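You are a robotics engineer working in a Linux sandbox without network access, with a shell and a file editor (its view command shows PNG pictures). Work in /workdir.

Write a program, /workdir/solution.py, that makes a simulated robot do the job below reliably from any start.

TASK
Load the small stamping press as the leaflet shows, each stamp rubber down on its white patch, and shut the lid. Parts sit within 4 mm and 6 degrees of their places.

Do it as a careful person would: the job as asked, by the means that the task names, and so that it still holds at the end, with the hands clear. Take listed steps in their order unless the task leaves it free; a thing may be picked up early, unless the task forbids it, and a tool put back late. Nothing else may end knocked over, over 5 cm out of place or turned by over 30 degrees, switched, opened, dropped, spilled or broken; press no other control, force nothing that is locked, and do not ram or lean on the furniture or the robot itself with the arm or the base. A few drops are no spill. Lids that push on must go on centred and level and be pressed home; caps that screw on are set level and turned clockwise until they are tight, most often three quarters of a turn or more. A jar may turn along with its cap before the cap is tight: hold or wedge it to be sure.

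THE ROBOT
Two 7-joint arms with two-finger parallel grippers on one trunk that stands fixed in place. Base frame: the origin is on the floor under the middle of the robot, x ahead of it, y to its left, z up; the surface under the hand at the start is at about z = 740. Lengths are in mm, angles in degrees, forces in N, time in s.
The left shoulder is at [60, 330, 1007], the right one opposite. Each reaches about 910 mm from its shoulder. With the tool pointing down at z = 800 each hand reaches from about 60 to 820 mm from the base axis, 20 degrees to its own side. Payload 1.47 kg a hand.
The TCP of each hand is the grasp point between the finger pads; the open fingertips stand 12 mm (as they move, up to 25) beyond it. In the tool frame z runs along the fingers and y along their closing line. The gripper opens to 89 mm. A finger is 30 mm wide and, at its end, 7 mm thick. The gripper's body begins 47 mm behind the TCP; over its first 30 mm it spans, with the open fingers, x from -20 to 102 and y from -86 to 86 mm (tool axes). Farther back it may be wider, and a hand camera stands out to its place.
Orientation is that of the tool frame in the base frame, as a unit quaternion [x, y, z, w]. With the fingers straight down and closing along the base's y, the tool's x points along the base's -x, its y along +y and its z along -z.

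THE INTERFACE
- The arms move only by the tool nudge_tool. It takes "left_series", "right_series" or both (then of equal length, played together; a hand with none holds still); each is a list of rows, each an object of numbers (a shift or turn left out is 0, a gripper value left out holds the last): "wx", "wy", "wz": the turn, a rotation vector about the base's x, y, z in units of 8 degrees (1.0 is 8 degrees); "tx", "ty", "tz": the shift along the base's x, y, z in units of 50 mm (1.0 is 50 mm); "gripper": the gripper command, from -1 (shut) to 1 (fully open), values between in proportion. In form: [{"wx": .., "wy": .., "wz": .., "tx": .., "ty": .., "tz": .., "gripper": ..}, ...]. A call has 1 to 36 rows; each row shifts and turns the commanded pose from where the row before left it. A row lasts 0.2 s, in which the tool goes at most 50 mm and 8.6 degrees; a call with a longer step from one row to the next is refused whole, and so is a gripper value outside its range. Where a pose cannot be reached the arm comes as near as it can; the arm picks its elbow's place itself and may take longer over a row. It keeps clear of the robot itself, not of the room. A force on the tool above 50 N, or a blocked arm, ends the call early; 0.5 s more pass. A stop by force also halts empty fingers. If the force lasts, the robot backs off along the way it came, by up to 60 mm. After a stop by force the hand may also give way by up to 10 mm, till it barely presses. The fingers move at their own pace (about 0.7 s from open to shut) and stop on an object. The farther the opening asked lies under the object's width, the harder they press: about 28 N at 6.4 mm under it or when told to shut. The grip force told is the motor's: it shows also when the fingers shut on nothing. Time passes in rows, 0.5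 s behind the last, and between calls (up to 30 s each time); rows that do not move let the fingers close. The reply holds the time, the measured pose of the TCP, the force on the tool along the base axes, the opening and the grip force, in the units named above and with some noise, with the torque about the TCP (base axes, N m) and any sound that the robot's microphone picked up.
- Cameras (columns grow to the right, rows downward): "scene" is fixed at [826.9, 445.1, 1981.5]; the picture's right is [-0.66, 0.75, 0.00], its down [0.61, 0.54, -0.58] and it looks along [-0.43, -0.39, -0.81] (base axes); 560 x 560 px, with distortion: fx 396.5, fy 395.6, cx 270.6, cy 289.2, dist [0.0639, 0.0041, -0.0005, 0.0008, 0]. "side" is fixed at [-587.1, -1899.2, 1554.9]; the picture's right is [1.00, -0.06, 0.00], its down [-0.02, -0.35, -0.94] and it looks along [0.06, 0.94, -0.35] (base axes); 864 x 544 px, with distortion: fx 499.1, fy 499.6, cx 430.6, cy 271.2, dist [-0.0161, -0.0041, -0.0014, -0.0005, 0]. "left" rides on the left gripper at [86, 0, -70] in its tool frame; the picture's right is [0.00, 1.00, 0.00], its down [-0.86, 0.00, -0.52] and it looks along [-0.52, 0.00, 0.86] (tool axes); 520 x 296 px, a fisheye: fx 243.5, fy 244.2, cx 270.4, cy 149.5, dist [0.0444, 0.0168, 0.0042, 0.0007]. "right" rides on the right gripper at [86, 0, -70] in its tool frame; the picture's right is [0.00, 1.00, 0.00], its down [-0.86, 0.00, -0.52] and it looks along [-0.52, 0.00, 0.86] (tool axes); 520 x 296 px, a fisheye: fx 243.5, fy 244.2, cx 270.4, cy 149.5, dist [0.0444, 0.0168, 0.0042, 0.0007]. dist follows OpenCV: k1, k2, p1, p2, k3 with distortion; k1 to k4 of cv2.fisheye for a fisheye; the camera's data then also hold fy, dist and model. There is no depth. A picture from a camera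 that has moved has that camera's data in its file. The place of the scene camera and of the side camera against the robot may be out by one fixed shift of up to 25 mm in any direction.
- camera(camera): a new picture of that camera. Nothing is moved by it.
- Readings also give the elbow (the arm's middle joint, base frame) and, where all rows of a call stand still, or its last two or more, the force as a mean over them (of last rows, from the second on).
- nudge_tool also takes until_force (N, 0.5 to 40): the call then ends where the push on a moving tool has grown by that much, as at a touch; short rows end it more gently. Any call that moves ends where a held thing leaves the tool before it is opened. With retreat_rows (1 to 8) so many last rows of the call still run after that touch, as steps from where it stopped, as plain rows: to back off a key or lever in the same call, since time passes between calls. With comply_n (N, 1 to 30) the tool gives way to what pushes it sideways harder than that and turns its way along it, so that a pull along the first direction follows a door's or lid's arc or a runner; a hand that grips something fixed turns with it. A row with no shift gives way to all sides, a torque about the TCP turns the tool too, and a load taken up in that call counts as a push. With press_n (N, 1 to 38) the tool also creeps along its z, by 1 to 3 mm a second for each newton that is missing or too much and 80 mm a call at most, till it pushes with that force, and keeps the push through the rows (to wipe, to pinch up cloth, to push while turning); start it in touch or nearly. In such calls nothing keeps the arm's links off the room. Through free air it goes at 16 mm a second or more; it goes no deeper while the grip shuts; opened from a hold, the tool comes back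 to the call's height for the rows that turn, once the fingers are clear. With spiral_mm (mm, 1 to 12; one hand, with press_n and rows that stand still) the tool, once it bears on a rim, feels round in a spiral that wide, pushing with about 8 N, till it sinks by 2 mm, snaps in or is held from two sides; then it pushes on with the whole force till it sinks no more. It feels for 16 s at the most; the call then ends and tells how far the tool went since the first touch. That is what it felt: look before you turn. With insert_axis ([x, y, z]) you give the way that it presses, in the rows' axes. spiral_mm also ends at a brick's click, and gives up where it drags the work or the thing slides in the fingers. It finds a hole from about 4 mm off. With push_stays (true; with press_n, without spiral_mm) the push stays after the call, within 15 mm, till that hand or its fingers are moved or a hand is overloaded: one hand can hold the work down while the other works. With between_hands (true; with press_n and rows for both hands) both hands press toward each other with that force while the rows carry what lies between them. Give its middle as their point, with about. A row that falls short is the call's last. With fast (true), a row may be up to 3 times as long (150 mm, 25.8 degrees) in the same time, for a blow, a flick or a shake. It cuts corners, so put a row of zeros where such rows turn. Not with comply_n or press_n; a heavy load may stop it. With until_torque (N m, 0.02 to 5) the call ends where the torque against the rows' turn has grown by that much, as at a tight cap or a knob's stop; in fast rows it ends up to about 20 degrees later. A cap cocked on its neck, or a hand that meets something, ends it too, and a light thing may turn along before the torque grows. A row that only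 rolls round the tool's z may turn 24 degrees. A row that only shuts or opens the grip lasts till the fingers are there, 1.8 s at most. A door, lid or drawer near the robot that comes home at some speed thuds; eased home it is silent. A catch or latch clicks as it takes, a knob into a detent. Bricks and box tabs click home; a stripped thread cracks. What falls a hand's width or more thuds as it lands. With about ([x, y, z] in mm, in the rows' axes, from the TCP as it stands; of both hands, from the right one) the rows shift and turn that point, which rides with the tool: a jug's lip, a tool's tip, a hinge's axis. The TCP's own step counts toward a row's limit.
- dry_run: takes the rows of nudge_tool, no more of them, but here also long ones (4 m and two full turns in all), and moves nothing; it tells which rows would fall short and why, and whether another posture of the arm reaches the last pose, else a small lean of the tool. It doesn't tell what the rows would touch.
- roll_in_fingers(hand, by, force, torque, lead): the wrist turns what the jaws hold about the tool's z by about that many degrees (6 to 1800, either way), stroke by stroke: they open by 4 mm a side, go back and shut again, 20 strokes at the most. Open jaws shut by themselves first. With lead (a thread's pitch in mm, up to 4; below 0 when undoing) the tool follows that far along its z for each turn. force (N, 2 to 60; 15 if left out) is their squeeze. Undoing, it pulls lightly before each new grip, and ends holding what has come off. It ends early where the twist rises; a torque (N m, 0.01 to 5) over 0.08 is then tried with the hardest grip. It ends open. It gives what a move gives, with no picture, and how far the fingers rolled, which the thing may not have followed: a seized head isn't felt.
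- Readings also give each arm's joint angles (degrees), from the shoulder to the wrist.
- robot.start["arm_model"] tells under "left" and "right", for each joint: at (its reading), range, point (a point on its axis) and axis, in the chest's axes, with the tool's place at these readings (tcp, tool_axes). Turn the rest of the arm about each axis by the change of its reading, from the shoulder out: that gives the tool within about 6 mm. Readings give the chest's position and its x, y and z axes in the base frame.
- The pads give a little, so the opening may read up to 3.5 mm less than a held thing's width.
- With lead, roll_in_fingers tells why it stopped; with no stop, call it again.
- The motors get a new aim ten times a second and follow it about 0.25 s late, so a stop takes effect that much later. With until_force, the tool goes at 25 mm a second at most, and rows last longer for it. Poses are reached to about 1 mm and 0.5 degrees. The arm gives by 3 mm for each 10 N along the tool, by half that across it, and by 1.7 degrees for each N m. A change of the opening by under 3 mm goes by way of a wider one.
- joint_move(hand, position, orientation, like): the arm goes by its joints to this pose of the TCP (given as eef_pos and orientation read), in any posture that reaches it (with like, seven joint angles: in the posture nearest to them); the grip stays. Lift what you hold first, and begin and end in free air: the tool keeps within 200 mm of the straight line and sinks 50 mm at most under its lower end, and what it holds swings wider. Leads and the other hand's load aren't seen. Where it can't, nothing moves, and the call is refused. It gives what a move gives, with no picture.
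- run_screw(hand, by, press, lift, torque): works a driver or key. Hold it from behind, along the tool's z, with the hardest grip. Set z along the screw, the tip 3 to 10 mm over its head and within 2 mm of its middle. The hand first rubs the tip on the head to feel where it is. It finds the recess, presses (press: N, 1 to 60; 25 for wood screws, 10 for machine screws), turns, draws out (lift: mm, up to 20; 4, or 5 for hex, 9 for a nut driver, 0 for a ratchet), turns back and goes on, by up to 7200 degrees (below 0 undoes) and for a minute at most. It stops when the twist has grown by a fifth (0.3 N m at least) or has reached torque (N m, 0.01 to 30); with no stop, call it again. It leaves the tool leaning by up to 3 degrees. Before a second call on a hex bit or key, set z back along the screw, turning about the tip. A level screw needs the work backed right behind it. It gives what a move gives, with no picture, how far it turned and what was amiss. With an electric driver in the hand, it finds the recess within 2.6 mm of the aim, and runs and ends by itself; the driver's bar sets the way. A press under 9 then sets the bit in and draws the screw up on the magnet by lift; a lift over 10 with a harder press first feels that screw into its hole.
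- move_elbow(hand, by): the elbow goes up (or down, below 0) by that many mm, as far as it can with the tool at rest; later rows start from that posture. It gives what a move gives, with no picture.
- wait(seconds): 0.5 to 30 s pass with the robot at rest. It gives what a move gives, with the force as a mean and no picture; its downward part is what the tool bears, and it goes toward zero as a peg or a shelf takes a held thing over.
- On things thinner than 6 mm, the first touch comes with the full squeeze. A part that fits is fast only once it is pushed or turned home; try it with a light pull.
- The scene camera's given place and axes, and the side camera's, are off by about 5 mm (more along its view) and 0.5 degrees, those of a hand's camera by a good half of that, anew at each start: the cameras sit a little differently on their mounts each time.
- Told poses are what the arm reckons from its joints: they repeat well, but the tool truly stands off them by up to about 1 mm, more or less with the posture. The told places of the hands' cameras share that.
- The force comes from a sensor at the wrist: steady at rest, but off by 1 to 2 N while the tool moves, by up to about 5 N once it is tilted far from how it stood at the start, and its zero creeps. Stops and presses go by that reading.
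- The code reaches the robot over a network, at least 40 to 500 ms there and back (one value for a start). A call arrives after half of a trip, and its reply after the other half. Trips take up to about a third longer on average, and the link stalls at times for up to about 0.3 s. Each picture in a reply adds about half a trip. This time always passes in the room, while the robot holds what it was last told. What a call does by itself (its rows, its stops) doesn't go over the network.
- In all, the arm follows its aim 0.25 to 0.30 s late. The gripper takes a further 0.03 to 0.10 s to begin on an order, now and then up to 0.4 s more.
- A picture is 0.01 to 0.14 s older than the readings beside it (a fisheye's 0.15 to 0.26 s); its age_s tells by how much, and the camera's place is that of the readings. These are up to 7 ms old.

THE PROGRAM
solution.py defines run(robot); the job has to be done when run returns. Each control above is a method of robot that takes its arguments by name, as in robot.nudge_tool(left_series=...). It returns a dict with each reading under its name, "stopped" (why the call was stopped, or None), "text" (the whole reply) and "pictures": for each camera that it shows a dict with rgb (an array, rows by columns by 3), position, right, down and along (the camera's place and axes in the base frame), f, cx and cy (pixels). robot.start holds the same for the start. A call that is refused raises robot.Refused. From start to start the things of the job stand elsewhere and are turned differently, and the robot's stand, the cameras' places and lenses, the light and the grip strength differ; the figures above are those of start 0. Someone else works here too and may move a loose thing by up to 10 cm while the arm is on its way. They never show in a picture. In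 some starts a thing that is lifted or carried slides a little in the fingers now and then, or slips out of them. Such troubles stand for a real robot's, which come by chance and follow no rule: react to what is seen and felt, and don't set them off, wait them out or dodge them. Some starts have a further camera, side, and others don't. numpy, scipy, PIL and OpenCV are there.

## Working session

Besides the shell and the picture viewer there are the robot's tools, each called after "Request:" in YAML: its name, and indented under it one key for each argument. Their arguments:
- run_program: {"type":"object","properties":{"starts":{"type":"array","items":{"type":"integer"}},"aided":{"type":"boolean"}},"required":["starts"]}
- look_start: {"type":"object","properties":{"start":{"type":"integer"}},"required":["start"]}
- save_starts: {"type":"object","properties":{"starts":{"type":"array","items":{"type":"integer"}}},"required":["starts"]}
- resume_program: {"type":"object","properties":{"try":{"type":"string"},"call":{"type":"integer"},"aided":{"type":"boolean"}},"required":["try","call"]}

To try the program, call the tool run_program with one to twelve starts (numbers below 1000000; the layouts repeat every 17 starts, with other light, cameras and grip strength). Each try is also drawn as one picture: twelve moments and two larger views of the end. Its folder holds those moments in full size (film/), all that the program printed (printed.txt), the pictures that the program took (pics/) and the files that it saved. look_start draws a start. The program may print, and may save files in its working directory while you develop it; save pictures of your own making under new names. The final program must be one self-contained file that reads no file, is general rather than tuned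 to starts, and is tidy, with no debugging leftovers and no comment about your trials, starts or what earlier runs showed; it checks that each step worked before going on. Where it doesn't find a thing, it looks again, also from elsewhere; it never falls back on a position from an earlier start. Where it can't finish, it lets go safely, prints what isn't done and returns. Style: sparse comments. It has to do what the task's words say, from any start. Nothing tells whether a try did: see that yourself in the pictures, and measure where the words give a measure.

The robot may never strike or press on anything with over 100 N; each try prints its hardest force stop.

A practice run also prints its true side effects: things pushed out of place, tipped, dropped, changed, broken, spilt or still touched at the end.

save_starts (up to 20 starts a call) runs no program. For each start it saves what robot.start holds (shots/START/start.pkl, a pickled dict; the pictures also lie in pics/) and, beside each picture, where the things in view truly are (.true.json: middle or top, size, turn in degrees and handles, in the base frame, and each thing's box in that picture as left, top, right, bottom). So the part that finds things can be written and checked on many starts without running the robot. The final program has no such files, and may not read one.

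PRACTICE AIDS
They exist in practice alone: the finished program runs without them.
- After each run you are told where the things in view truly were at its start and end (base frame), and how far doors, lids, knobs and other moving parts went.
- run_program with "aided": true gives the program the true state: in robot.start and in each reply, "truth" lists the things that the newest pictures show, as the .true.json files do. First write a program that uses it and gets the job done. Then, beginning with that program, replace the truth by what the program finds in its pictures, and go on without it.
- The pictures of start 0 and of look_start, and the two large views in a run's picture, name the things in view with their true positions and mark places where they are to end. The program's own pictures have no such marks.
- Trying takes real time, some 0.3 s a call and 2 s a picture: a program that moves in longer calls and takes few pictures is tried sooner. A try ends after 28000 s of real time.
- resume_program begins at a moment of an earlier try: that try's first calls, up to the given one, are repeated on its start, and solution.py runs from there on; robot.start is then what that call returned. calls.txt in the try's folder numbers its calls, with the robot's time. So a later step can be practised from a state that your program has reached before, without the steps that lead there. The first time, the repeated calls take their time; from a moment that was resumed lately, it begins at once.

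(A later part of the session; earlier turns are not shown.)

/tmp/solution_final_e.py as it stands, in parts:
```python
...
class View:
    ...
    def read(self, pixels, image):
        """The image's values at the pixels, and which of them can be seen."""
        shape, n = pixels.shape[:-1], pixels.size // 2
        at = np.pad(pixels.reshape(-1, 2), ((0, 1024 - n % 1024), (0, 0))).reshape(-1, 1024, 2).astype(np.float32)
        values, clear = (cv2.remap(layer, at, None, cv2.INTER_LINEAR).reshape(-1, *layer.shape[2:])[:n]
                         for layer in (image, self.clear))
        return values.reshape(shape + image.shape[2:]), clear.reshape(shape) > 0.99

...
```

View /workdir/runs/111_start1143/film.png

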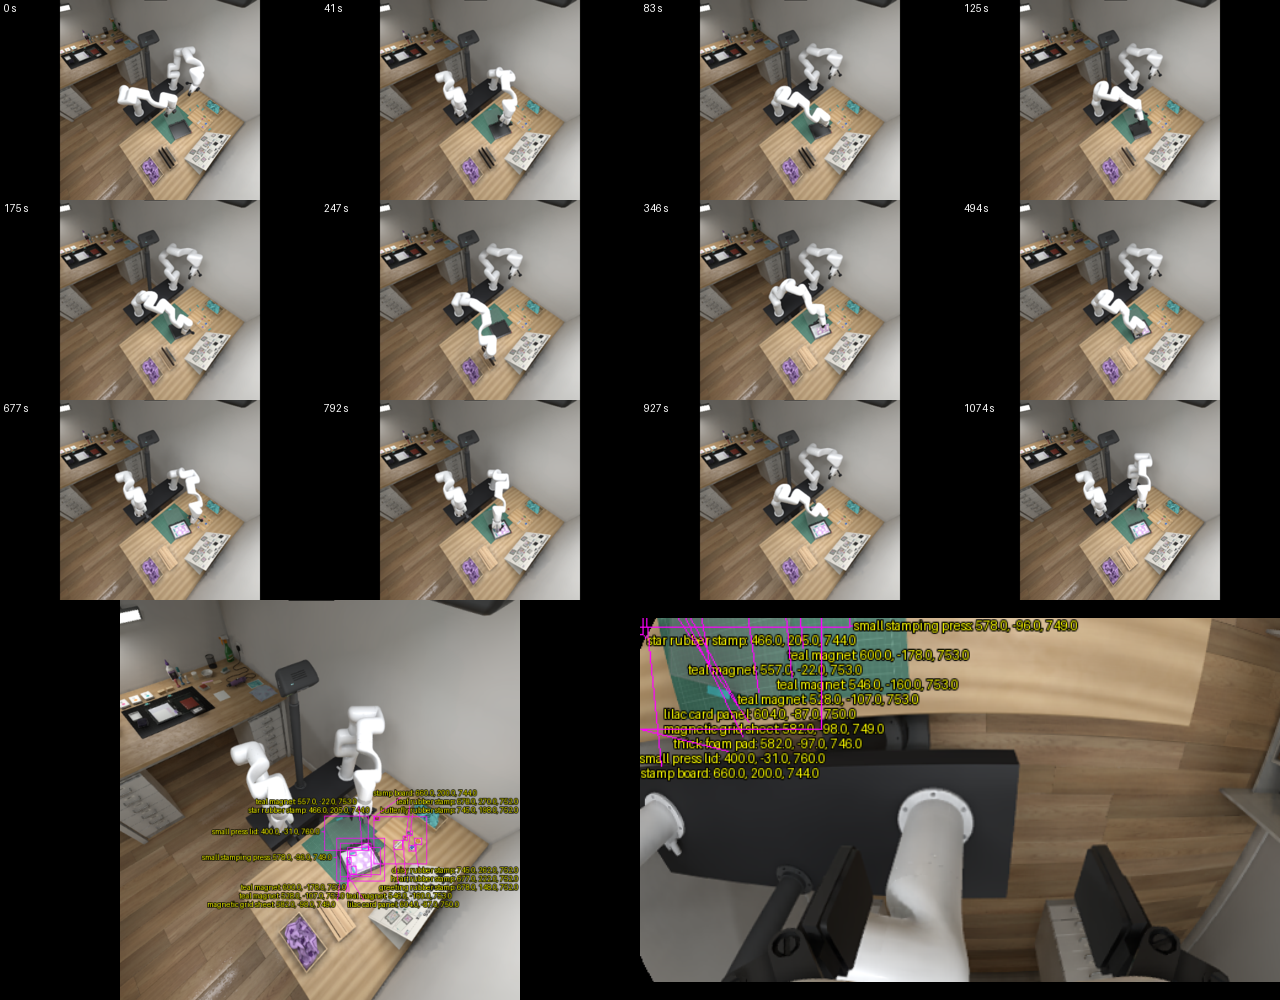

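```bash
cd /workdir && python3 - <<'E'
import cv2,numpy as np
d='runs/111_start1143/pics/'
ns=(509,526,542,546,549,552,555,558,562,565,568,571)
ims=[cv2.putText(cv2.imread(f'{d}{n}_left.png'),str(n),(5,20),0,.7,(0,0,255),2) for n in ns]
cv2.imwrite('/tmp/a.png',np.vstack([np.hstack(ims[i:i+3]) for i in range(0,12,3)]))
E
sed -n '460,486p' runs/111_start1143/calls.txt
```

```text
460 713.8 s joint_move
461 714.8 s wait
462 714.9 s camera
463 716.3 s nudge_tool
464 717.3 s wait
465 717.4 s camera
466 722.2 s nudge_tool
467 723.5 s joint_move
468 724.6 s wait
469 724.6 s camera
470 725.6 s nudge_tool
471 726.4 s nudge_tool
472 727.1 s nudge_tool
473 727.9 s nudge_tool
474 729.5 s nudge_tool
475 733.5 s nudge_tool
476 734.5 s nudge_tool
477 735.4 s nudge_tool
478 736.6 s nudge_tool
479 740.0 s nudge_tool
480 741.1 s nudge_tool
481 741.8 s nudge_tool
482 744.8 s nudge_tool
483 748.1 s joint_move
484 749.1 s wait
485 749.2 s camera
486 750.6 s nudge_tool
```

View /tmp/a.png

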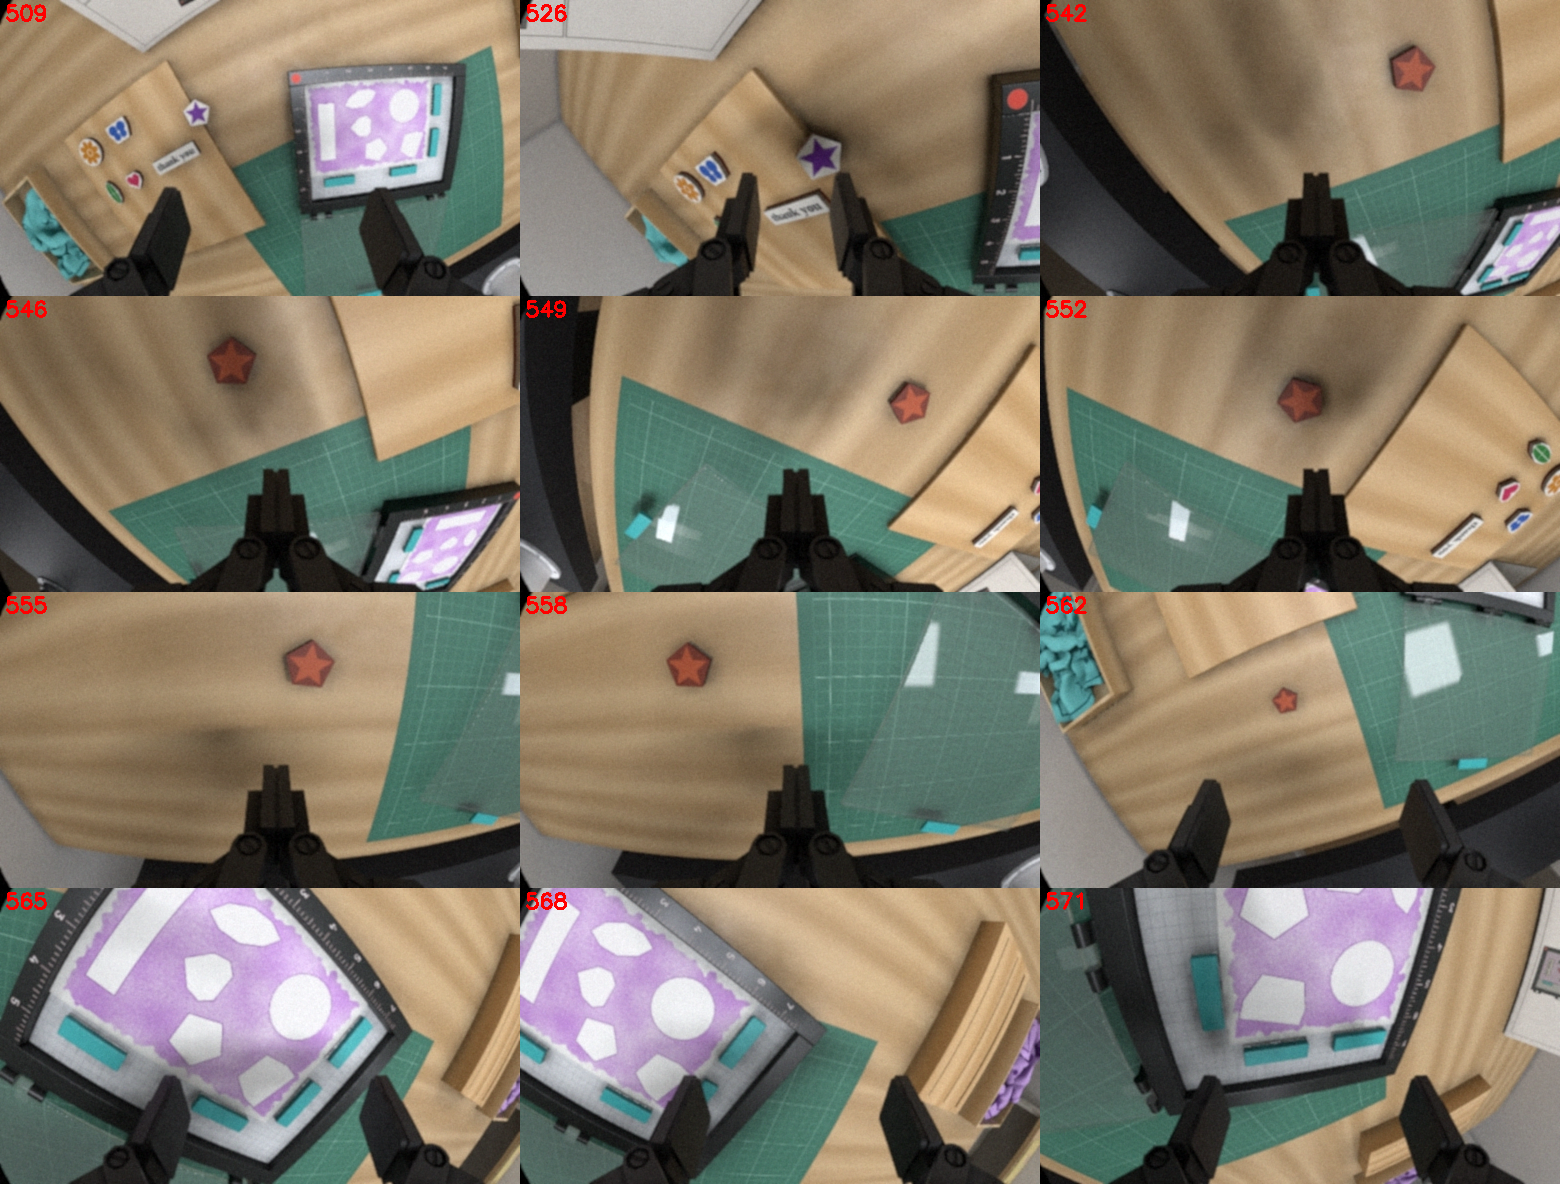

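```bash
cd /workdir && python3 - <<'E'
import glob,re,numpy as np
W=[];bad=[]
for d in sorted(glob.glob('runs/*/trace.txt')):
    n=int(d.split('/')[1][:3])
    if n<55: continue
    L=open(d).read().splitlines()
    if not L or not L[-1].startswith('END fo'): continue
    if not any(' sits ' in l for l in L[:400]) : continue
    e=L[-1]; te=[float(x) for x in re.findall(r'te(\d+\.\d)',e)]
    if 'lid[-0' in e and len(te)==4:
        W.append((n,max(te)))
        if max(te)>3.7 or '/t' in e: bad.append((d,e))
    else: bad.append((d,e))
W=np.array(W); print(len(W))
for lo,hi in ((55,75),(75,87),(87,120)):
    w=W[(W[:,0]>=lo)&(W[:,0]<hi),1]; print(lo,len(w),np.percentile(w,[50,75,90,97]),(w>3.5).sum(),(w>4).sum())
for d,e in bad: print(d.split('/')[1],e[4:130])
E
```

```text
124
55 68 [1.8   2.3   2.8   3.399] 2 2
75 30 [2.15  2.4   3.    3.339] 1 0
87 26 [2.3   2.65  3.25  3.475] 1 0
056_start310 fo1.1 gr0.3 li0.7 te2.4 te1.7 te1.9 te0.5 st274.2/y110 bu368.8/y137 da416.6/y110 gr184.5/y110 le354.0/y90 he299.5/y110 lid[178
058_start235 fo1.1 gr0.4 li0.7 te1.0 te4.1 te1.7 te1.9 st0.6 bu2.0 da1.5 gr1.5 le1.1 he1.1 lid[-0.2]
058_start236 fo2.1 gr0.7 li0.3 te1.5 te0.8 te1.0 te1.0 st1.4 bu79.8/y-75/t32 da485.4/y-172 gr425.9/y-172 le488.4/y168 he406.3/y-172 lid[178
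059_start246 fo1.4 gr1.4 li4.0 te2.4/t5 te4.0 te6.2 te5.3 st1.9 bu1.4 da7.5/y-6 gr1.9/y-3 le7.9/y-3 he3.4 lid[178.0]
069_start240 fo1.1 gr1.1 li0.5 te1.2 te0.9/t5 te1.1 te2.1 st0.9 bu0.4 da1.0 gr0.9 le0.4 he0.8 lid[-0.2]
070_start255 fo1.3 gr0.8 li0.5 te0.8 te0.5 te0.7 te1.4 st0.3 bu0.6 da1.6 gr1.0 le0.5 he213.4/y-53/t0 lid[178.0]
071_start252 fo0.6 gr1.4 li0.9 te1.8 te0.6 te1.7/t6 te1.3 st0.8 bu0.5 da1.3 gr2.1 le1.8 he1.2 lid[-0.2]
072_start270 fo0.7 gr0.7 li1.2 te2.6 te8.0 te2.6 te3.8 st309.1/y-172 bu383.4/y-157 da488.4/y-172 gr335.3/y-172 le490.5/y168 he408.3/y-172 l
072_start278 fo1.1 gr1.2 li1.3 te2.9 te1.2 te4.1 te1.9 st2.2 bu0.7/y2 da2.7 gr1.6 le3.4 he3.1 lid[-0.2]
078_start278 fo1.0 gr1.0 li1.2 te2.3 te1.0 te3.3 te5.1 st321.4/y179 bu404.3/y-166 da497.5/y179 gr312.9/y179 le477.9/y159 he397.1/y179 lid[1
078_start281 fo0.3 gr0.3 li0.3 te3.7 te3.4 te1.8 te3.0 st2.9/y-2 bu1.1 da1.3 gr2.0 le2.0/y-2 he2.0 lid[178.0]
078_start284 fo0.1 gr0.9 li4.3 te5.1 te5.9 te4.6 te3.1 st285.8/y123 bu390.8/y138 da447.5/y123 gr218.6/y123 le277.2/y-75/t0 he331.0/y123 lid
078_start286 fo0.7 gr0.7 li0.4 te4.0 te3.0 te3.6 te1.5 st326.8/y162 bu419.8/y177 da504.0/y162 gr300.0/y162 le? he394.7/y162 lid[178.0]
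081_start293 fo0.9 gr1.5 li0.7 te3.6 te5.7 te2.8 te2.6 st1.8 bu3.3 da3.2 gr3.3 le2.6 he2.7 lid[178.0]
082_start299 fo1.5 gr0.7 li1.4 te0.9/t2 te0.6 te1.8 te2.4 st1.0 bu2.1 da2.1 gr1.6 le1.1 he1.3 lid[-0.2]
082_start501 fo0.5 gr1.5 li4.7/t4 te7.1 te7.2 te6.8 te4.4 st303.8/y154 bu400.7/y169 da479.0/y154 gr267.3/y154 le442.7/y134 he366.5/y154 lid
098_start519 fo0.3 gr1.1 li0.6 te1.6 te2.4 te1.7 te2.4 st306.4/y-17 bu317.3/y-2 da347.6/y-17 gr311.2/y-17 le354.7/y-37 he336.2/y-17 lid[178
098_start520 fo1.5 gr0.7 li0.3 te0.9 te0.5 te0.8 te1.0 st390.5/y-170 bu465.5/y-155 da552.8/y-170 gr362.6/y-170 le520.9/y170 he443.2/y-170 l
098_start521 fo0.6 gr0.6 li0.5 te1.5 te1.0 te1.7 te0.8/t6 st362.9/y105 bu473.9/y120 da526.8/y105 gr304.3/y105 le276.8/y-96/t0 he419.8/y105 
098_start522 fo1.2 gr1.2 li0.8 te1.9 te2.1 te1.9 te1.1 st282.0/y121 bu388.2/y136 da445.0/y121 gr217.4/y121 le394.2/y101 he330.2/y121 lid[17
098_start523 fo1.1 gr0.1 li0.9 te1.2/t6 te1.6 te1.2 te2.4 st275.3/y148 bu375.9/y163 da460.5/y148 gr263.3/y148 le437.5/y128 he359.8/y148 lid
098_start524 fo0.6 gr0.4 li0.8 te2.2 te53.6 te97.9/y90 te159.8/y90 st326.7/y164 bu419.0/y179 da505.0/y164 gr304.2/y164 le476.4/y144 he397.7
098_start525 fo1.6 gr0.7 li0.9 te1.9 te2.1 te2.3 te2.0 st306.5/y-172 bu380.5/y-157 da485.7/y-172 gr333.8/y-172 le488.5/y168 he406.4/y-172 l
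098_start526 fo1.4 gr0.4 li0.9 te2.4 te1.2/t5 te2.1 te0.5 st337.3/y-165 bu408.7/y-150 da500.1/y-165 gr194.5/y-165 le477.2/y175 he397.9/y-16
098_start527 fo1.0 gr1.0 li0.8 te3.5 te1.7 te1.3 te1.4 st290.1/y148 bu385.5/y163 da448.2/y148 gr219.9/y148 le394.3/y128 he324.2/y148 lid[17
098_start528 fo1.6 gr1.0 li0.4 te0.8 te2.7 te1.6 te1.1 st229.7/y119 bu338.3/y134 da400.4/y119 gr183.1/y119 le222.3/y-81/t0 he293.3/y119 lid
098_start529 fo1.2 gr1.2 li0.7 te1.7 te2.8 te1.5 te2.8 st269.3/y-178 bu344.7/y-163 da452.9/y-178 gr314.1/y-178 le270.3/y-18/t0 he383.3/y-17
098_start530 fo0.3 gr0.3 li0.7 te0.8 te1.6 te0.8 te1.5 st309.5/y141 bu409.6/y156 da473.9/y141 gr246.4/y141 le422.8/y121 he353.3/y141 lid[17
099_start524 fo1.2 gr0.4 li0.8 te3.0 te2.2 te1.2 te1.2 st323.7/y163 bu416.4/y178 da502.5/y163 gr302.0/y163 le474.3/y143 he395.6/y163 lid[17
099_start532 fo1.1 gr1.1 li0.4 te0.4 te1.4 te0.8 te1.3 st231.4 bu280.2/y15 da294.7 gr216.2 le288.6/y-20 he274.9 lid[178.0]
099_start533 fo1.2 gr0.5 li0.7 te2.1 te2.2 te1.6 te2.5 st331.3/y178 bu414.7/y-167 da507.3/y178 gr320.8/y178 le486.4/y158 he405.8/y178 lid[1
099_start534 fo0.7 gr0.7 li1.1 te1.7 te1.5 te2.0 te2.5 st319.6/y99 bu430.6/y114 da480.0/y99 gr260.7/y99 le432.0/y79 he376.6/y99 lid[178.0]
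099_start535 fo1.0 gr0.5 li0.4 te1.3 te2.1 te2.0 te2.7 st299.0/y156 bu395.2/y171 da475.2/y156 gr308.8/y158 le312.7/y-44/t0 he364.1/y156 lid
099_start536 fo1.7 gr0.3 li0.5 te0.4 te1.2 te2.3 te3.0 st305.9/y-17 bu317.4/y-2 da347.4/y-17 gr310.4/y-17 le354.4/y-37 he336.0/y-17 lid[178
099_start537 fo1.5 gr1.5 li0.8 te1.4 te0.8 te0.5 te1.2 st390.6/y-169 bu458.4/y-154 da552.0/y-169 gr363.1/y-169 le520.8/y171 he443.4/y-169 l
102_start549 fo1.1 gr1.1 li0.6 te1.7/t2 te2.3 te0.5 te0.9 st1.0 bu1.9 da0.7/y4 gr0.5 le0.6 he0.9 lid[-0.2]
102_start556 fo1.2 gr1.2 li1.1 te1.9 te2.2 te1.4 te0.8/t2 st0.7 bu0.5 da0.6 gr1.7 le1.6 he0.6 lid[-0.2]
```

```bash
cd /workdir && cat dev/p2c.py
```

```text
# ---------------------------------------------------------------- finding the stamps and magnets

def ellipse(x, y, a, b, turn=0.0):
    t = np.arange(0, 360, 10)
    return np.c_[a * cos(t), b * sin(t)] @ rot(Z, turn)[:2, :2].T + (x, y)


def bar(x0, y0, x1, y1, width):
    side = unit((y0 - y1, x1 - x0)) * width / 2
    return np.array([(x0, y0) + side, (x1, y1) + side, (x1, y1) - side, (x0, y0) - side])


def mirrored(*points):
    return np.array(list(points) + [(-x, y) for x, y in reversed(points) if x], float)


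def paint(shapes, half, fine):
    """Fills polygons given in mm into a mask laid out like plane((0, 0), half, 1 / fine)."""
    mask = np.zeros([int(2 * h * fine) + 1 for h in half[::-1]], np.uint8)
    for shape in shapes:
        cv2.fillPoly(mask, [np.int32((shape + half) * fine * 16)], 1, shift=4)
    return mask


def contour_edges(mask, half, fine, height, spacing):
    edges = []
    for contour in cv2.findContours(mask, cv2.RETR_LIST, cv2.CHAIN_APPROX_NONE)[0]:
        points = np.c_[contour[:, 0] / fine - half, np.full(len(contour), height)]
        ahead, behind = np.roll(points, -fine // 2, 0) - points, points - np.roll(points, fine // 2, 0)
        for i in range(0, len(points), int(spacing * fine)):
            if len(points) > 2 * fine and unit(ahead[i]) @ unit(behind[i]) > 0.85:
                along = unit(ahead[i] + behind[i])
                edges.append((points[i], along, np.cross(Z, along)))
    return np.array(edges)


class Kind:
    """A small part. Its frame is in its middle, with its top at z = 4 and its picture upright along y."""
    least_match, least_fit, rolls, tip_gap = 0.55, 0.55, (0,), 2.0

    def __init__(self, name, shape, grips, symmetry):
        self.name, self.shape, self.grips, self.symmetry = name, np.asarray(shape, float), grips, symmetry
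        self.half = (int(np.linalg.norm(self.shape, axis=1).max()) + 5,) * 2

    def spot(self, view, near, radius, close=False):
        """Matches the part's top in a level cut through `near`. Returns (score, pose) pairs, best first."""
        step = 1.25 if close else 1.75
        n, size = int(self.half[0] / step), int(radius / step)
        values, seen = view.sample(plane(near, ((n + size) * step,) * 2, step, near[2] + 4), self.features(view))
        values = values.reshape(*seen.shape, -1)
        if not seen.any():
            return []
        values = np.where(seen[..., None], values - values[seen].mean(0), 0).astype(np.float32)
        squares, yaws, scores = (values ** 2).sum(2), np.arange(0, self.symmetry, 7.5), []
        for yaw in yaws:
            turn = cv2.getRotationMatrix2D((8 * self.half[0],) * 2, -yaw, 1 / (8 * step))
            turn[:, 2] += n - 8 * self.half[0]
            weight, *looks = (cv2.warpAffine(layer, turn, (2 * n + 1,) * 2) for layer in self.templates(close))
            weight /= weight.sum()
            mean = cv2.filter2D(values, -1, weight).reshape(values.shape)
            spread = np.maximum(cv2.filter2D(squares, -1, weight) - (mean ** 2).sum(2), 0)[n:-n, n:-n]
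            scores.append(np.zeros_like(spread))
            for look in map(np.atleast_3d, looks):
                pattern = look - np.tensordot(weight, look, 2)
                power = np.tensordot(weight, pattern ** 2, 2).sum()
                match = cv2.matchTemplate(values, pattern * weight[..., None], cv2.TM_CCORR)
                scores[-1] = np.maximum(scores[-1], match / np.sqrt(power * (spread + 0.04 * power)))
        best, which = np.max(scores, 0), np.argmax(scores, 0)
        peaks = (best > self.least_match) & (best == ndimage.maximum_filter(best, int(11 / step) | 1))
        found = [(float(best[r, c]), Pose.flat(*(near + vec(c - size, r - size, 0) * step), yaws[which[r, c]]))
                 for r, c in np.argwhere(peaks) if seen[r + n, c + n]]
        return sorted(found, key=lambda f: -f[0])

    def like(self, pose, other):
        """The pose that looks the same as `pose` and is turned least from `other`."""
        turn = wrap(other.yaw - pose.yaw)
        return pose @ Pose.flat(0, 0, 0, turn - wrap(turn, self.symmetry))

    @staticmethod
    def doubt(views, pose):
        return 0.0


class Stamp(Kind):
    def __init__(self, name, shape, grips, symmetry, colour, ink, white=()):
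        super().__init__(f"the {name} stamp", shape, grips, symmetry)
        self.colour = vec(*colour)
        self.body = paint([self.shape], self.half, 8)
        self.ink = paint(ink, self.half, 8) & ~paint(white, self.half, 8)
        self.edges = [contour_edges(mask, self.half[0], 8, 4, 1.5) for mask in (self.body, self.ink)]
        self.patch = contour_edges(paint([1.06 * self.shape], self.half, 8), self.half[0], 8, -4, 2)

    @staticmethod
    def features(view):
        return np.dstack([view.logs.mean(2), 1.5 * view.hue])

    @cache
    def templates(self, close):
        """The weights, then the stamp's look on wood, on the green mat and, from close by, in a glare."""
        layers = [cv2.dilate(self.body, cv2.getStructuringElement(cv2.MORPH_ELLIPSE, (25, 25)))]
        for ground, pale in [((150, 120, 90), 0), ((60, 80, 65), 0.3)] + [((150, 120, 90), 0.5)] * close:
            blank = np.where(self.body[..., None], vec(215, 212, 200), ground)
            rgb = np.where(self.ink[..., None], self.colour + pale * (blank - self.colour), blank)
            logs = np.log(cv2.GaussianBlur(rgb, (0, 0), 6.25 if close else 8.75) + 12)
            layers.append(np.dstack([logs.mean(2), 1.5 * (logs[..., ::2] - logs[..., 1:2])]))
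        return [layer.astype(np.float32) for layer in layers]

    def marks(self, view, pose, reach):
        white = view.rgb.min(2)
        return [find_edges(view, pose, self.edges[0], white, reach, 8),
                find_edges(view, pose, self.edges[1], -white, reach, 8)]

    def patch_marks(self, view, pose, reach):
        """Edges that a glare has washed out count less."""
        *found, visible = find_edges(view, pose, self.patch, -view.hue.min(-1), reach, 0.03)
        around, seen = view.sample(pose @ (self.patch[:, 0] + 2 * self.patch[:, 2]), view.rgb.min(2))
        return [(*found, max(len(found[0]), visible - 0.7 * (around[seen] > 240).sum()))]


class Magnet(Kind):
    least_match, rolls, tip_gap = 0.5, (0, 90, -90), 3.0

    @staticmethod
    def features(view):
        red, _, blue = np.moveaxis(view.rgb * view.arm.gain, 2, 0)
        return (np.maximum(blue - red, 0) / 60).astype(np.float32)

    def spot(self, view, near, radius, close=False):
        """A faint match, as at the edge of the green mat, counts less."""
        face, teal_face = plane((0, 0), (14, 2), 2, 4), self.features(view)
        found = [(score * float(ramp(view.sample(pose @ face, teal_face)[0].mean(), 0, 0.5)), pose)
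                 for score, pose in super().spot(view, near, radius, close)]
        return sorted((f for f in found if f[0] > self.least_match), key=lambda f: -f[0])

    @cache
    def templates(self, close):
        body = paint([self.shape * (1, 0.75)], self.half, 8)
        weight = cv2.dilate(body, cv2.getStructuringElement(cv2.MORPH_ELLIPSE, (81, 81)))
        return weight.astype(np.float32), cv2.GaussianBlur(body.astype(np.float32), (0, 0), 12)

    def marks(self, view, pose, reach):
        """Only the teal face that points up shows clearly."""
        side = np.sign(pose.R[2, 1])
        edges = (outline((19.7, 5.75, 4), Z * 100, 1.5) if abs(pose.R[2, 1]) < 0.7
                 else outline((19.7, 6, 2.3), Y * side * 100, 1.5, Z * 1.5))
        return [find_edges(view, pose, edges, self.features(view), reach, 0.1)]

    @staticmethod
    def doubt(views, pose):
        """How far the upright faces of a magnet on its side differ from teal top and bare metal underside."""
        total = 0.0
        for view in views:
            sight = unit(view.camera().p - pose.p) @ pose.R[:, 2]
            if abs(pose.R[2, 1]) > 0.7 and abs(sight) > 0.15:
                hue, _ = view.sample(pose @ plane((0, 0), (16, 2), 2, 4 * np.sign(sight)), view.hue)
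                total += np.sign(sight) * (ramp(hue[..., 0], -0.3, 0.0).mean() - 0.5) * 0.2
        return total


def heart_shape():
    t = np.arange(0, 360, 6)
    return 0.69 * np.c_[16 * sin(t) ** 3, 13 * cos(t) - 5 * cos(2 * t) - 2 * cos(3 * t) - cos(4 * t)] + (0, 1.7)


def star_shape(*radii):
    t = 90 + np.arange(0, 360, 72 // len(radii))
    return np.c_[cos(t), sin(t)] * np.tile(radii, 5)[:, None]


def thank_you():
    stems = [(-27.2, -4.7, 3), (-22.5, -4.7, 4.7), (-18.6, -4.7, 1.4), (-15.8, -4.4, -1.6), (-12.2, -4.7, 1.2),
             (-8.4, -4.7, 1.9), (-4.5, -4.7, 1.4), (-0.8, -4.7, 4.7), (16.7, -3.6, 0.8), (20.3, -3.6, 0.8),
             (23.7, -4.2, 1.9), (27.7, -4.7, 1.9)]
    strokes = [(-28.5, 1.4, -25, 1.4, 0.9), (-22, 1, -19, 1.4, 1), (-16, 1.3, -12.5, 1.5, 0.9),
               (-16, -1.4, -12, -1.1, 0.8), (-16, -4.4, -12, -4.2, 0.8), (-8, 1, -5, 1.4, 1), (0, -1.6, 3.5, 1.7, 0.9),
               (1.2, -1.2, 4, -4.7, 1.7), (9.6, 1.9, 12.3, -4.2, 1.7), (14.6, 1.9, 11, -6.8, 0.9),
               (17, 1.5, 20, 1.5, 0.9), (17, -4.3, 20, -4.3, 0.9), (24, -4.3, 27, -3.8, 1)]
    return [bar(x, low, x, high, 1.8) for x, low, high in stems] + [bar(*s) for s in strokes]


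STAR = Stamp("star", star_shape(16), range(18, 180, 36), 72, (110, 55, 140), [star_shape(14.1, 6.3)])
BUTTERFLY = Stamp("butterfly", mirrored((16.9, 13), (17, 2), (11, -13)), (90,), 360, (55, 90, 165),
                  [ellipse(s * x, y, r, r) for s in (-1, 1) for x, y, r in ((7.4, 4.6, 6.8), (5.6, -4.9, 5.1))])
DAISY = Stamp("daisy", ellipse(0, 0, 20, 20), range(0, 180, 30), 45, (195, 120, 35),
              [ellipse(11.7 * cos(t), 11.7 * sin(t), 6.3, 4.2, t) for t in range(0, 360, 45)] + [ellipse(0, 0, 9, 9)],
              [np.r_[ellipse(0, 0, 5.6, 5.6)[[*range(36), 0]], ellipse(0, 0, 4.1, 4.1)[[*range(36), 0]]]])
GREETING = Stamp("greeting", mirrored((33, 9), (33, -9)), (90,), 360, (35, 35, 35), thank_you())
LEAF = Stamp("leaf", mirrored((0, 20), (7, 12), (10, 0), (7, -12), (0, -20)), (14, 166), 180, (55, 115, 55),
             [ellipse(0, 0, 7.5, 17.4)], [bar(0, -18, 0, 18, 1), bar(-8, 0, 8, 0, 0.8)])
HEART = Stamp("heart", mirrored((8, 12.5), (13, 6.3), (10.7, -2.8), (0, -12.5)), (90,), 360, (185, 45, 75),
              [heart_shape()])
MAGNET = Magnet("a magnet", mirrored((20, 6), (20, -6)), (90, 0), 180)


def crossing(views, points):
    """Where the lines of sight to the points come nearest each other, and how near."""
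    eyes = [view.camera().p for view in views]
    across = [np.eye(3) - np.outer(d, d) for d in (unit(point - eye) for point, eye in zip(points, eyes))]
    middle = np.linalg.solve(sum(across), sum(a @ eye for a, eye in zip(across, eyes)))
    return middle, 2 * np.linalg.norm(across[0] @ (middle - eyes[0]))


def locate(views, kind, guess, radius):
    """The part's full pose from two close views, or None."""
    pairs = []
    for (s, a), (t, b) in itertools.product(*(kind.spot(view, guess.p, radius, True)[:4] for view in views)):
        top, gap = crossing(views, [a.p + 4 * Z, b.p + 4 * Z])
        if gap < 7 and TABLE - 6 < top[2] < TABLE + 40 and abs(wrap(a.yaw - b.yaw, min(kind.symmetry, 180))) < 25:
            pairs.append((s + t - np.linalg.norm(top - guess.p) / 100, Pose(top - 4 * Z, (a if s > t else b).R)))
    for _, pose in sorted(pairs, key=lambda f: -f[0])[:3]:
        starts = [pose @ Pose(np.zeros(3), rot(Z, turn)) for turn in ((0, 180) if kind is GREETING else (0,))]
        starts += [pose @ Pose(vec(0, np.sign(roll) * 1.5, -2), rot(X, roll)) for roll in kind.rolls if roll]
        freedom = 5, 5, 6, {MAGNET: 1, GREETING: 2.5}.get(kind, 10), 12, 10
        fits = [fit_marks(views, start, kind.marks, freedom, (8, 4, 2, 2)) for start in starts]
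        pose, share = max(fits, key=lambda f: f[1] - kind.doubt(views, f[0]))
        if share > kind.least_fit:
            return kind.like(pose, guess), share
    return None
```

```bash
cd /workdir && cat dev/p2d.py | sed -n 1,400p | grep -n "" | sed -n 1,10p; grep -ln "^class Part" dev/p*.py; sed -n '/^class Column/,$p' dev/p2e.py
```

```text
1:
2:
3:# ---------------------------------------------------------------- finding what is in the way
4:
5:def fused(views, points, feature):
6:    """A feature's mean over the views that show each point; NaN where none does."""
7:    values, seen = np.array([view.sample(points, feature(view)) for view in views]).swapaxes(0, 1)
8:    return (values * seen).sum(0) / np.where(seen.any(0), seen.sum(0), np.nan)
9:
10:
dev/p2e.py
dev/p3c.py
class Column:
    """The room in and under a convex body."""

    def __init__(self, corners):
        self.sides, self.top = ConvexHull(corners[:, :2]).equations, corners[:, 2].max()

    def beside(self, points):
        return (points[..., :2] @ self.sides[:, :2].T + self.sides[:, 2]).max(-1)

    def distance(self, points):
        return np.maximum(self.beside(points), points[..., 2] - self.top).min()


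@cache
def finger_points(opening):
    rings = [(x, y * thick, up) for up, thick in ((0, 7), (5, 7), (11, 13), (18, 13), (30, 16))
             for x in range(-15, 16, 3) for y in (0, 0.5, 1)]
    return np.array([(x, s * (opening / 2 + y), tip_reach(opening) - up) for x, y, up in rings for s in (-1, 1)])


def lowest_corner(R, opening):
    """The point between the fingertips' lowest corners, in the tool frame."""
    return np.r_[-np.sign(R[2, :2].round(1)) * (15, opening / 2 + 7), tip_reach(opening)]


@dataclass
class Grip:
    tool: Pose
    width: float
    cost: float


@dataclass(eq=False)
class Part:
    kind: Kind
    pose: Pose
    score: float = 1.0
    blocked: tuple = ()
    doubted: bool = False

    @property
    def on_side(self):
        return abs(self.pose.R[2, 1]) > 0.7

    @property
    def on_lid(self):
        return self.pose.p[2] > RIM + 2

    @property
    def tilted(self):
        return np.abs(self.pose.R[2]).max() < cos(3)

    def corners(self, pose=None):
        return (pose or self.pose) @ np.array([(*xy, z) for xy in self.kind.shape for z in (-4, 4)])

    def grip(self, closing, lean=0.0, offset=0.0):
        """The fingers close along that direction, lean about it and end a little above the part's foot."""
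        resting = Pose(np.zeros(3), rot(X, 90 * np.sign(self.pose.R[2, 1]) * self.on_side))
        corners, level = self.corners(resting), rot(Z, closing - 90)
        R, span = level @ rot(Y, lean) @ DOWN, corners @ level[:, 1]
        corner = lowest_corner(R, np.ptp(span))
        p = level @ vec(offset, (span.max() + span.min()) / 2, 0) - R @ (corner * (min(1, abs(lean) / 35), 1, 1))
        p[2] = corners[:, 2].min() + self.kind.tip_gap - R[2] @ corner
        usual = closing % 180 in ((90,) if self.kind is MAGNET else self.kind.grips)
        cost = abs(lean) / 12 + abs(offset) / 9 + (0 if usual else 2)
        return Grip(resting.inv @ Pose(p, R), round(np.ptp(span)), cost)

    def grips(self, by_the_end=False):
        def ways(closing):
            length = np.ptp(self.corners(Pose.flat(0, 0, 0, -closing))[:, 1])
            others = [(0, 9), (15, 0), (30, 0), (42, 0)]
            if by_the_end:
                others += [(0, length / 2 + 8), (0, length / 4 + 9), (30, length / 2 - 5), (30, 5 - length / 2)]
            return [(0, 0)] + [(s * lean, s * offset) for lean, offset in others for s in (-1, 1)]

        closings = {*self.kind.grips, 0} if by_the_end else self.kind.grips
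        return [self.grip(closing + turn, *way) for closing in closings for turn in (0, 180) for way in ways(closing)]

    def risk(self, fingers):
        """How likely fingers at those points are stopped by an unseen straight step that stopped the earlier ones."""
        def stopped(points):
            low = points[points[:, 2] < self.corners()[:, 2].min() + 9]
            beyond = (low @ sides).max(0, initial=-np.inf) - (self.corners() @ sides).max(0)
            return ramp(beyond - np.arange(0, 18, 1.5)[:, None], -1.5, 1)

        if not self.blocked:
            return 0.0
        sides = np.array([rot(Z, turn) @ X for turn in range(0, 360, 10)]).T
        weight = np.prod([stopped(points) + 0.003 for points in self.blocked], 0)
        return (weight * stopped(fingers)).sum() / weight.sum()


@dataclass
class Move:
    arm: Arm
    q: np.ndarray
    grip: Grip
    goal: Pose
    opening: float
    height: float


def carried(take, put, grip, height):
    """Tool poses for a carry with the part's middle at that height."""
    return [tool + Z * (height - (tool @ grip.tool.inv).p[2]) for tool in (take, put)]


def levelled(pose):
    """Takes a slight tilt for an error of measurement."""
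    up = pose.R[:, np.abs(pose.R[2]).argmax()]
    axis = np.cross(up * np.sign(up[2]), Z)
    return pose if np.linalg.norm(axis) > sin(7) else Pose(pose.p, rot(axis, np.degrees(1)) @ pose.R)


def plain(view, points):
    """Where a level grid of 5 mm shows nothing but bare table, mat or board for 45 mm around."""
    looks = cv2.GaussianBlur(np.dstack([view.hue, 0.3 * view.logs.mean(2)]), (0, 0), 1.5)
    values, seen = view.sample(points, looks)
    disc = cv2.getStructuringElement(cv2.MORPH_ELLIPSE, (19, 19))
    even = (cv2.morphologyEx(values, cv2.MORPH_GRADIENT, disc) < 0.14).all(-1)
    return even & (cv2.erode(np.uint8(seen), disc) > 0) & (view.sample(points, grey(view))[0] < 0.5)
```

```bash
cd /workdir && sed -n '/^class Chain/,/^class View/p' dev/p1.py
```

```text
class Chain:
    """Kinematics of one arm."""

    def __init__(self, model, chest):
        self.at = np.array(model["at"])
        self.range = np.array(model["range"])
        self.points = chest @ np.array(model["point"])
        self.axes = np.array([unit(chest.R @ a) for a in model["axis"]])
        self.tool = chest @ Pose(np.array(model["tcp"]),
                                 Rotation.from_matrix(np.array(model["tool_axes"]).T).as_matrix())
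        self.shoulder = self.points[0]

    def forward(self, q):
        R, t, points, axes = np.eye(3), np.zeros(3), np.empty((7, 3)), np.empty((7, 3))
        for i, turn in enumerate(self.axes * np.radians(q - self.at)[:, None]):
            points[i], axes[i] = R @ self.points[i] + t, R @ self.axes[i]
            R = R @ cv2.Rodrigues(turn)[0]
            t = points[i] - R @ self.points[i]
        return Pose(t, R) @ self.tool, points, axes

    def inverse(self, goal, q, fixed=None):
        q = np.array(q, float)
        for _ in range(30):
            tool, points, axes = self.forward(q)
            error = np.r_[(goal.p - tool.p) / 300, cv2.Rodrigues(goal.R @ tool.R.T)[0].ravel()]
            if np.abs(error).max() < 2e-3:
                return q
            J = np.r_[np.cross(axes, tool.p - points).T / 300, axes.T]
            if fixed is not None:
                J[:, fixed] = 0
            error *= min(1.0, 0.5 / np.linalg.norm(error))
            q += np.degrees(J.T @ np.linalg.solve(J @ J.T + 2e-3 * np.eye(6), error))
        return None

    def postures(self, goal):
        """Joint angles that reach the goal, the elbow highest first."""
        wrist = goal @ WRIST - self.shoulder
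        if np.linalg.norm(wrist) > 725:
            return
        sense = np.sign(self.axes[0, 2])
        q = vec(sense * heading(wrist), np.linalg.norm(wrist) / 7 - 58, 0, 195 - np.linalg.norm(wrist) / 5, 0, 70, 0)
        tool, _, axes = self.forward(q)
        q[6] = turn_of(goal.R @ tool.R.T) @ axes[6]
        middle = self.inverse(goal, q, fixed=2)
        last = {s: q if middle is None else middle for s in (-1, 0, 1)}
        for swivel in (0, 20, -20, 40, -40, 60, -60, 80, -80):
            seed = last[np.sign(swivel)].copy()
            seed[0] -= (swivel - seed[2]) * cos(seed[1])
            seed[2] = swivel
            found = self.inverse(goal, seed, fixed=2)
            if found is not None:
                last[np.sign(swivel)] = found
                yield np.r_[found[:6], wrap(found[6])]

    def slack(self, q):
        """Degrees to the nearest joint limit or to the stretched elbow."""
        return float(min((q - self.range[:, 0]).min(), (self.range[:, 1] - q).min(), q[3] - 32))

    def spheres(self, q, hand):
        """The elbow's housing stands out along its axis, and the forearm's own axis passes the elbow by."""
        tool, points, axes = self.forward(q)
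        shoulder, elbow, wrist = points[[0, 3, 5]]
        bend = wrist + 0.65 * axes[4] * ((elbow - wrist) @ axes[4])
        upper = [np.r_[shoulder + s * (elbow - shoulder), 72] for s in (0.3, 0.65, 1.0)]
        fore = [np.r_[elbow + s * (wrist - elbow), 62] for s in (0.25, 0.5, 0.75, 1.0)]
        housing = [np.r_[middle + side * out * axes[3], radius] for side in (-1, 1)
                   for middle, out, radius in ((elbow, 52, 55), ((elbow + bend) / 2, 40, 50), (bend, 15, 48))]
        return np.r_[upper, fore, housing, np.c_[tool @ hand[:, :3], hand[:, 3]]]


class Arm:
    def __init__(self, robot, side, state, room):
        self.robot, self.side, self.state, self.room = robot, side, state, room
        chest = Pose(np.array(state["chest position"]), np.array(state["chest axes"]).T)
        self.chain = Chain(state["arm_model"][side], chest)
        self.aim = self.pose
        self.mount, self.gain = np.zeros(6), np.ones(3)
        self.other = None
        self.settled, self.parked, self.busy, self.loaded = True, False, False, False
        self.rest = Pose(vec(260, 390 if side == "left" else -390, 1080), rot(Z, 180) @ DOWN)
        self.rest_q = next(self.chain.postures(self.rest))

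    def _read(self, name):
        return np.array(self.state[f"{self.side}_{name}"], float)

    @property
    def pose(self):
        return Pose(self._read("eef_pos"), Rotation.from_quat(self._read("orientation")).as_matrix())

    @property
    def q(self):
        return self._read("joint angles")

    @property
    def force(self):
        return self._read("ft_force")

    @property
    def opening(self):
        return float(self._read("opening"))

    def _call(self, control, **arguments):
        reply = getattr(self.robot, control)(**arguments)
        self.state.update(reply)
        return reply

    # planning

    def body(self, q=None):
        return self.chain.spheres(self.q if q is None else q, hand_spheres(self.opening))

    def room_for(self, q, hand, beside):
        """The arm's distances from the spheres beside it, from the table and from each thing of the room."""
        own = self.chain.spheres(q, hand)
        apart = np.linalg.norm(own[:, None, :3] - beside[:, :3], axis=2) - own[:, 3:] - beside[:, 3]
        return vec(apart.min() - 10, (own[:, 2] - own[:, 3]).min() - TABLE,
                   *((box.distance(own[:, :3]) - own[:, 3]).min() for box in self.room.values() if box))

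    def plan(self, poses, opening, beside=None):
        """The best first posture for following the poses, as (cost, first joint angles, last ones), or None."""
        if max(np.linalg.norm(pose @ WRIST - self.chain.shoulder) for pose in poses) > 725:
            return None
        if beside is None:
            beside = self.other.body(None if self.other.busy else self.other.rest_q)
        path = [poses[0]]
        for a, b in zip(poses, poses[1:]):
            n = int(max(np.linalg.norm(b.p - a.p) / 80, np.linalg.norm(turn_of(b.R @ a.R.T)) / 40)) + 1
            path += [a.toward(b, (i + 1) / n) for i in range(n)]
        hand, best = hand_spheres(opening), None
        for box in filter(None, self.room.values()):
            spheres = np.r_[hand, finger_spheres(opening) - (0, 0, 0, 5)] if box.top > TABLE + 40 else hand
            if (box.distance(np.array([pose @ spheres[:, :3] for pose in path])) - spheres[:, 3]).min() < 5:
                return None
        for first in self.chain.postures(poses[0]):
            q, slack, room = first, 90.0, 90.0
            for pose in path:
                q = self.chain.inverse(pose, q)
                if q is None:
                    break
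                slack, room = min(slack, self.chain.slack(q)), min(room, *self.room_for(q, hand, beside))
                if slack < 4 or room < 5:
                    break
            else:
                cost = abs(first[2]) / 40 + max(0, 22 - slack) / 5 + max(0, 25 - room) / 10
                if best is None or cost < best[0]:
                    best = cost, first, q
            if best is not None and best[0] <= abs(first[2]) / 40 + 0.5:
                break
        return best

    def _way_is_free(self, way, hand):
        def lowest(q):
            spheres = self.chain.spheres(q, hand)
            return (spheres[:, 2] - spheres[:, 3]).min()

        beside, ends = self.other.body(), (way[0], way[-1])
        least = np.min([self.room_for(q, hand, beside) - 2 for q in ends], 0).clip(max=15)
        for a, b in zip(way, way[1:]):
            floor = min(TABLE + 45, lowest(a) - 2, lowest(b) - 2)
            for share in np.linspace(0, 1, int(np.abs(b - a).max() / 6) + 3)[1:]:
                q = a + share * (b - a)
                if lowest(q) < floor or (self.room_for(q, hand, beside) < least).any():
                    return False
        return True

    def _raised(self, q, rise):
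        tool = self.chain.forward(q)[0]
        out = (tool.p - self.chain.shoulder) * (1, 1, 0)
        raised = self.chain.inverse(tool + (Z * rise - unit(out) * 0.6 * rise * (np.linalg.norm(out) > 480)), q)
        return raised if raised is not None and self.chain.slack(raised) > 1 else None

    def _ways(self, q):
        """Lists of postures to pass through on the way to q, the simplest first."""
        for rises in sorted(itertools.product((0, 50, 120, 200), repeat=2), key=sum):
            vias = [self._raised(end, rise) for end, rise in zip((self.q, q), rises) if rise]
            if all(via is not None for via in vias):
                yield vias
        lifts = [via for via in (self._raised(end, 50) for end in (self.q, q)) if via is not None]
        noise = np.random.default_rng(0)
        for i in range(120):
            via = self.q + noise.uniform(0.2, 0.8) * (q - self.q) + noise.normal(0, 10 + i / 4, 7)
            if self.chain.slack(via) > 8:
                yield [via]
                yield lifts[:1] + [via] + lifts[1:]

    # moving

    def travel(self, goal, q, load=()):
        """Goes through free air to the goal, in the posture q. The load is given as spheres in the tool frame."""
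        if goal is not self.rest and not self.other.busy:
            self.other.park()
        hand = np.vstack([hand_spheres(self.opening), finger_spheres(self.opening), *load])
        for vias in self._ways(q):
            if self._way_is_free([self.q] + vias + [q], hand):
                try:
                    for via in vias:
                        self._joint_move(self.chain.forward(via)[0], via)
                    self._joint_move(goal, q)
                    return
                except self.robot.Refused:
                    continue
        raise Trouble(f"the {self.side} arm finds no free way")

    def park(self):
        if not self.parked:
            self.travel(self.rest, self.rest_q)
            self.parked = True

    def _joint_move(self, goal, q):
        for _ in range(2):
            reply = self._call("joint_move", hand=self.side, position=goal.p.tolist(),
                               orientation=Rotation.from_matrix(goal.R).as_quat().tolist(), like=q.tolist())
            if not emptied(reply):
                break
        self.aim, self.settled, self.parked = self.pose if reply["stopped"] else goal, False, False
        if reply["stopped"]:
            raise Trouble(f"the {self.side} arm was stopped on its way: {reply['stopped']}")

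    def reach(self, *choices):
        """Goes to the first of the poses that can be reached and opens the fingers out of the camera's way."""
        for goal in choices:
            plan = self.plan([goal], 89)
            if plan is not None:
                self.travel(goal, plan[1])
                if self.opening < 85:
                    self.grip(89)
                return True
        return False

    def follow(self, *poses, speed=150.0, guard=None):
        """Moves the tool straight through the poses. Returns why it was stopped, or None."""
        rows = []
        for a, b in zip((self.aim,) + poses, poses):
            count = max(np.linalg.norm(b.p - a.p) / (0.2 * speed), np.linalg.norm(turn_of(b.R @ a.R.T)) / 8)
            rows += rows_between(a, b, int(count) + 1)
        extra = {} if guard is None else {"until_force": guard}
        self.settled = self.parked = False
        for i in range(0, len(rows), 36):
            reply = self._call("nudge_tool", **{f"{self.side}_series": rows[i:i + 36]}, **extra)
            if reply["stopped"]:
                self.aim = self.pose
                if emptied(reply) and not self.loaded and len(poses) == 1:
                    return self.follow(*poses, speed=speed, guard=guard)
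                return reply["stopped"]
        self.aim = poses[-1] if np.linalg.norm(poses[-1].p - self.pose.p) < 4 else self.pose
        return None

    def wipe(self, goal, force):
        """Keeps pressing down with that force on the way to the goal."""
        count = min(int(np.abs(self.aim.gap(goal)).max() / 1.5) + 1, 24)
        rows = rows_between(self.aim, self.aim, 8) + rows_between(self.aim, goal, count) + rows_between(goal, goal, 4)
        self._call("nudge_tool", **{f"{self.side}_series": rows}, press_n=force, insert_axis=[0, 0, -1])
        self.aim = self.pose

    def trim(self, goal, within=0.5):
        """Takes out what the last move left over."""
        for _ in range(3):
            now = self.pose
            turn = goal.R @ now.R.T
            if np.linalg.norm(goal.p - now.p) < within and np.linalg.norm(turn_of(turn)) < 0.3:
                break
            self.follow(Pose(self.aim.p + 0.8 * (goal.p - now.p), rot(turn_of(turn), 0.8) @ self.aim.R), speed=30)
            self.aim = goal

    def touch(self, shift, speed=6.0, force=2.0):
        """Feels its way along the shift. Returns how far it got before a touch, or None."""
        start = self.aim
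        return (self.pose.p - start.p) @ unit(shift) if self.follow(start + shift, speed=speed, guard=force) else None

    def grip(self, opening):
        self._call("nudge_tool", **{f"{self.side}_series": [{"gripper": float(np.clip(opening / 44.5 - 1, -1, 1))}]})
        return self.opening

    def let_go(self):
        """Sets down whatever is held and rises."""
        if self.loaded:
            self.touch(Z * (TABLE - self.aim.p[2]), speed=25, force=3)
            self.grip(self.opening + 8)
        self.loaded = self.busy = False
        if self.aim.p[2] < TABLE + 150:
            self.follow(self.aim + Z * 60, speed=25, guard=8)

    def look(self):
        if not self.settled:
            self._call("wait", seconds=0.5)
            self.settled = True
        picture = self._call("camera", camera=self.side)["pictures"][self.side]
        return View(picture, self, self.pose, self.opening)


# ---------------------------------------------------------------- pictures

class View:
```

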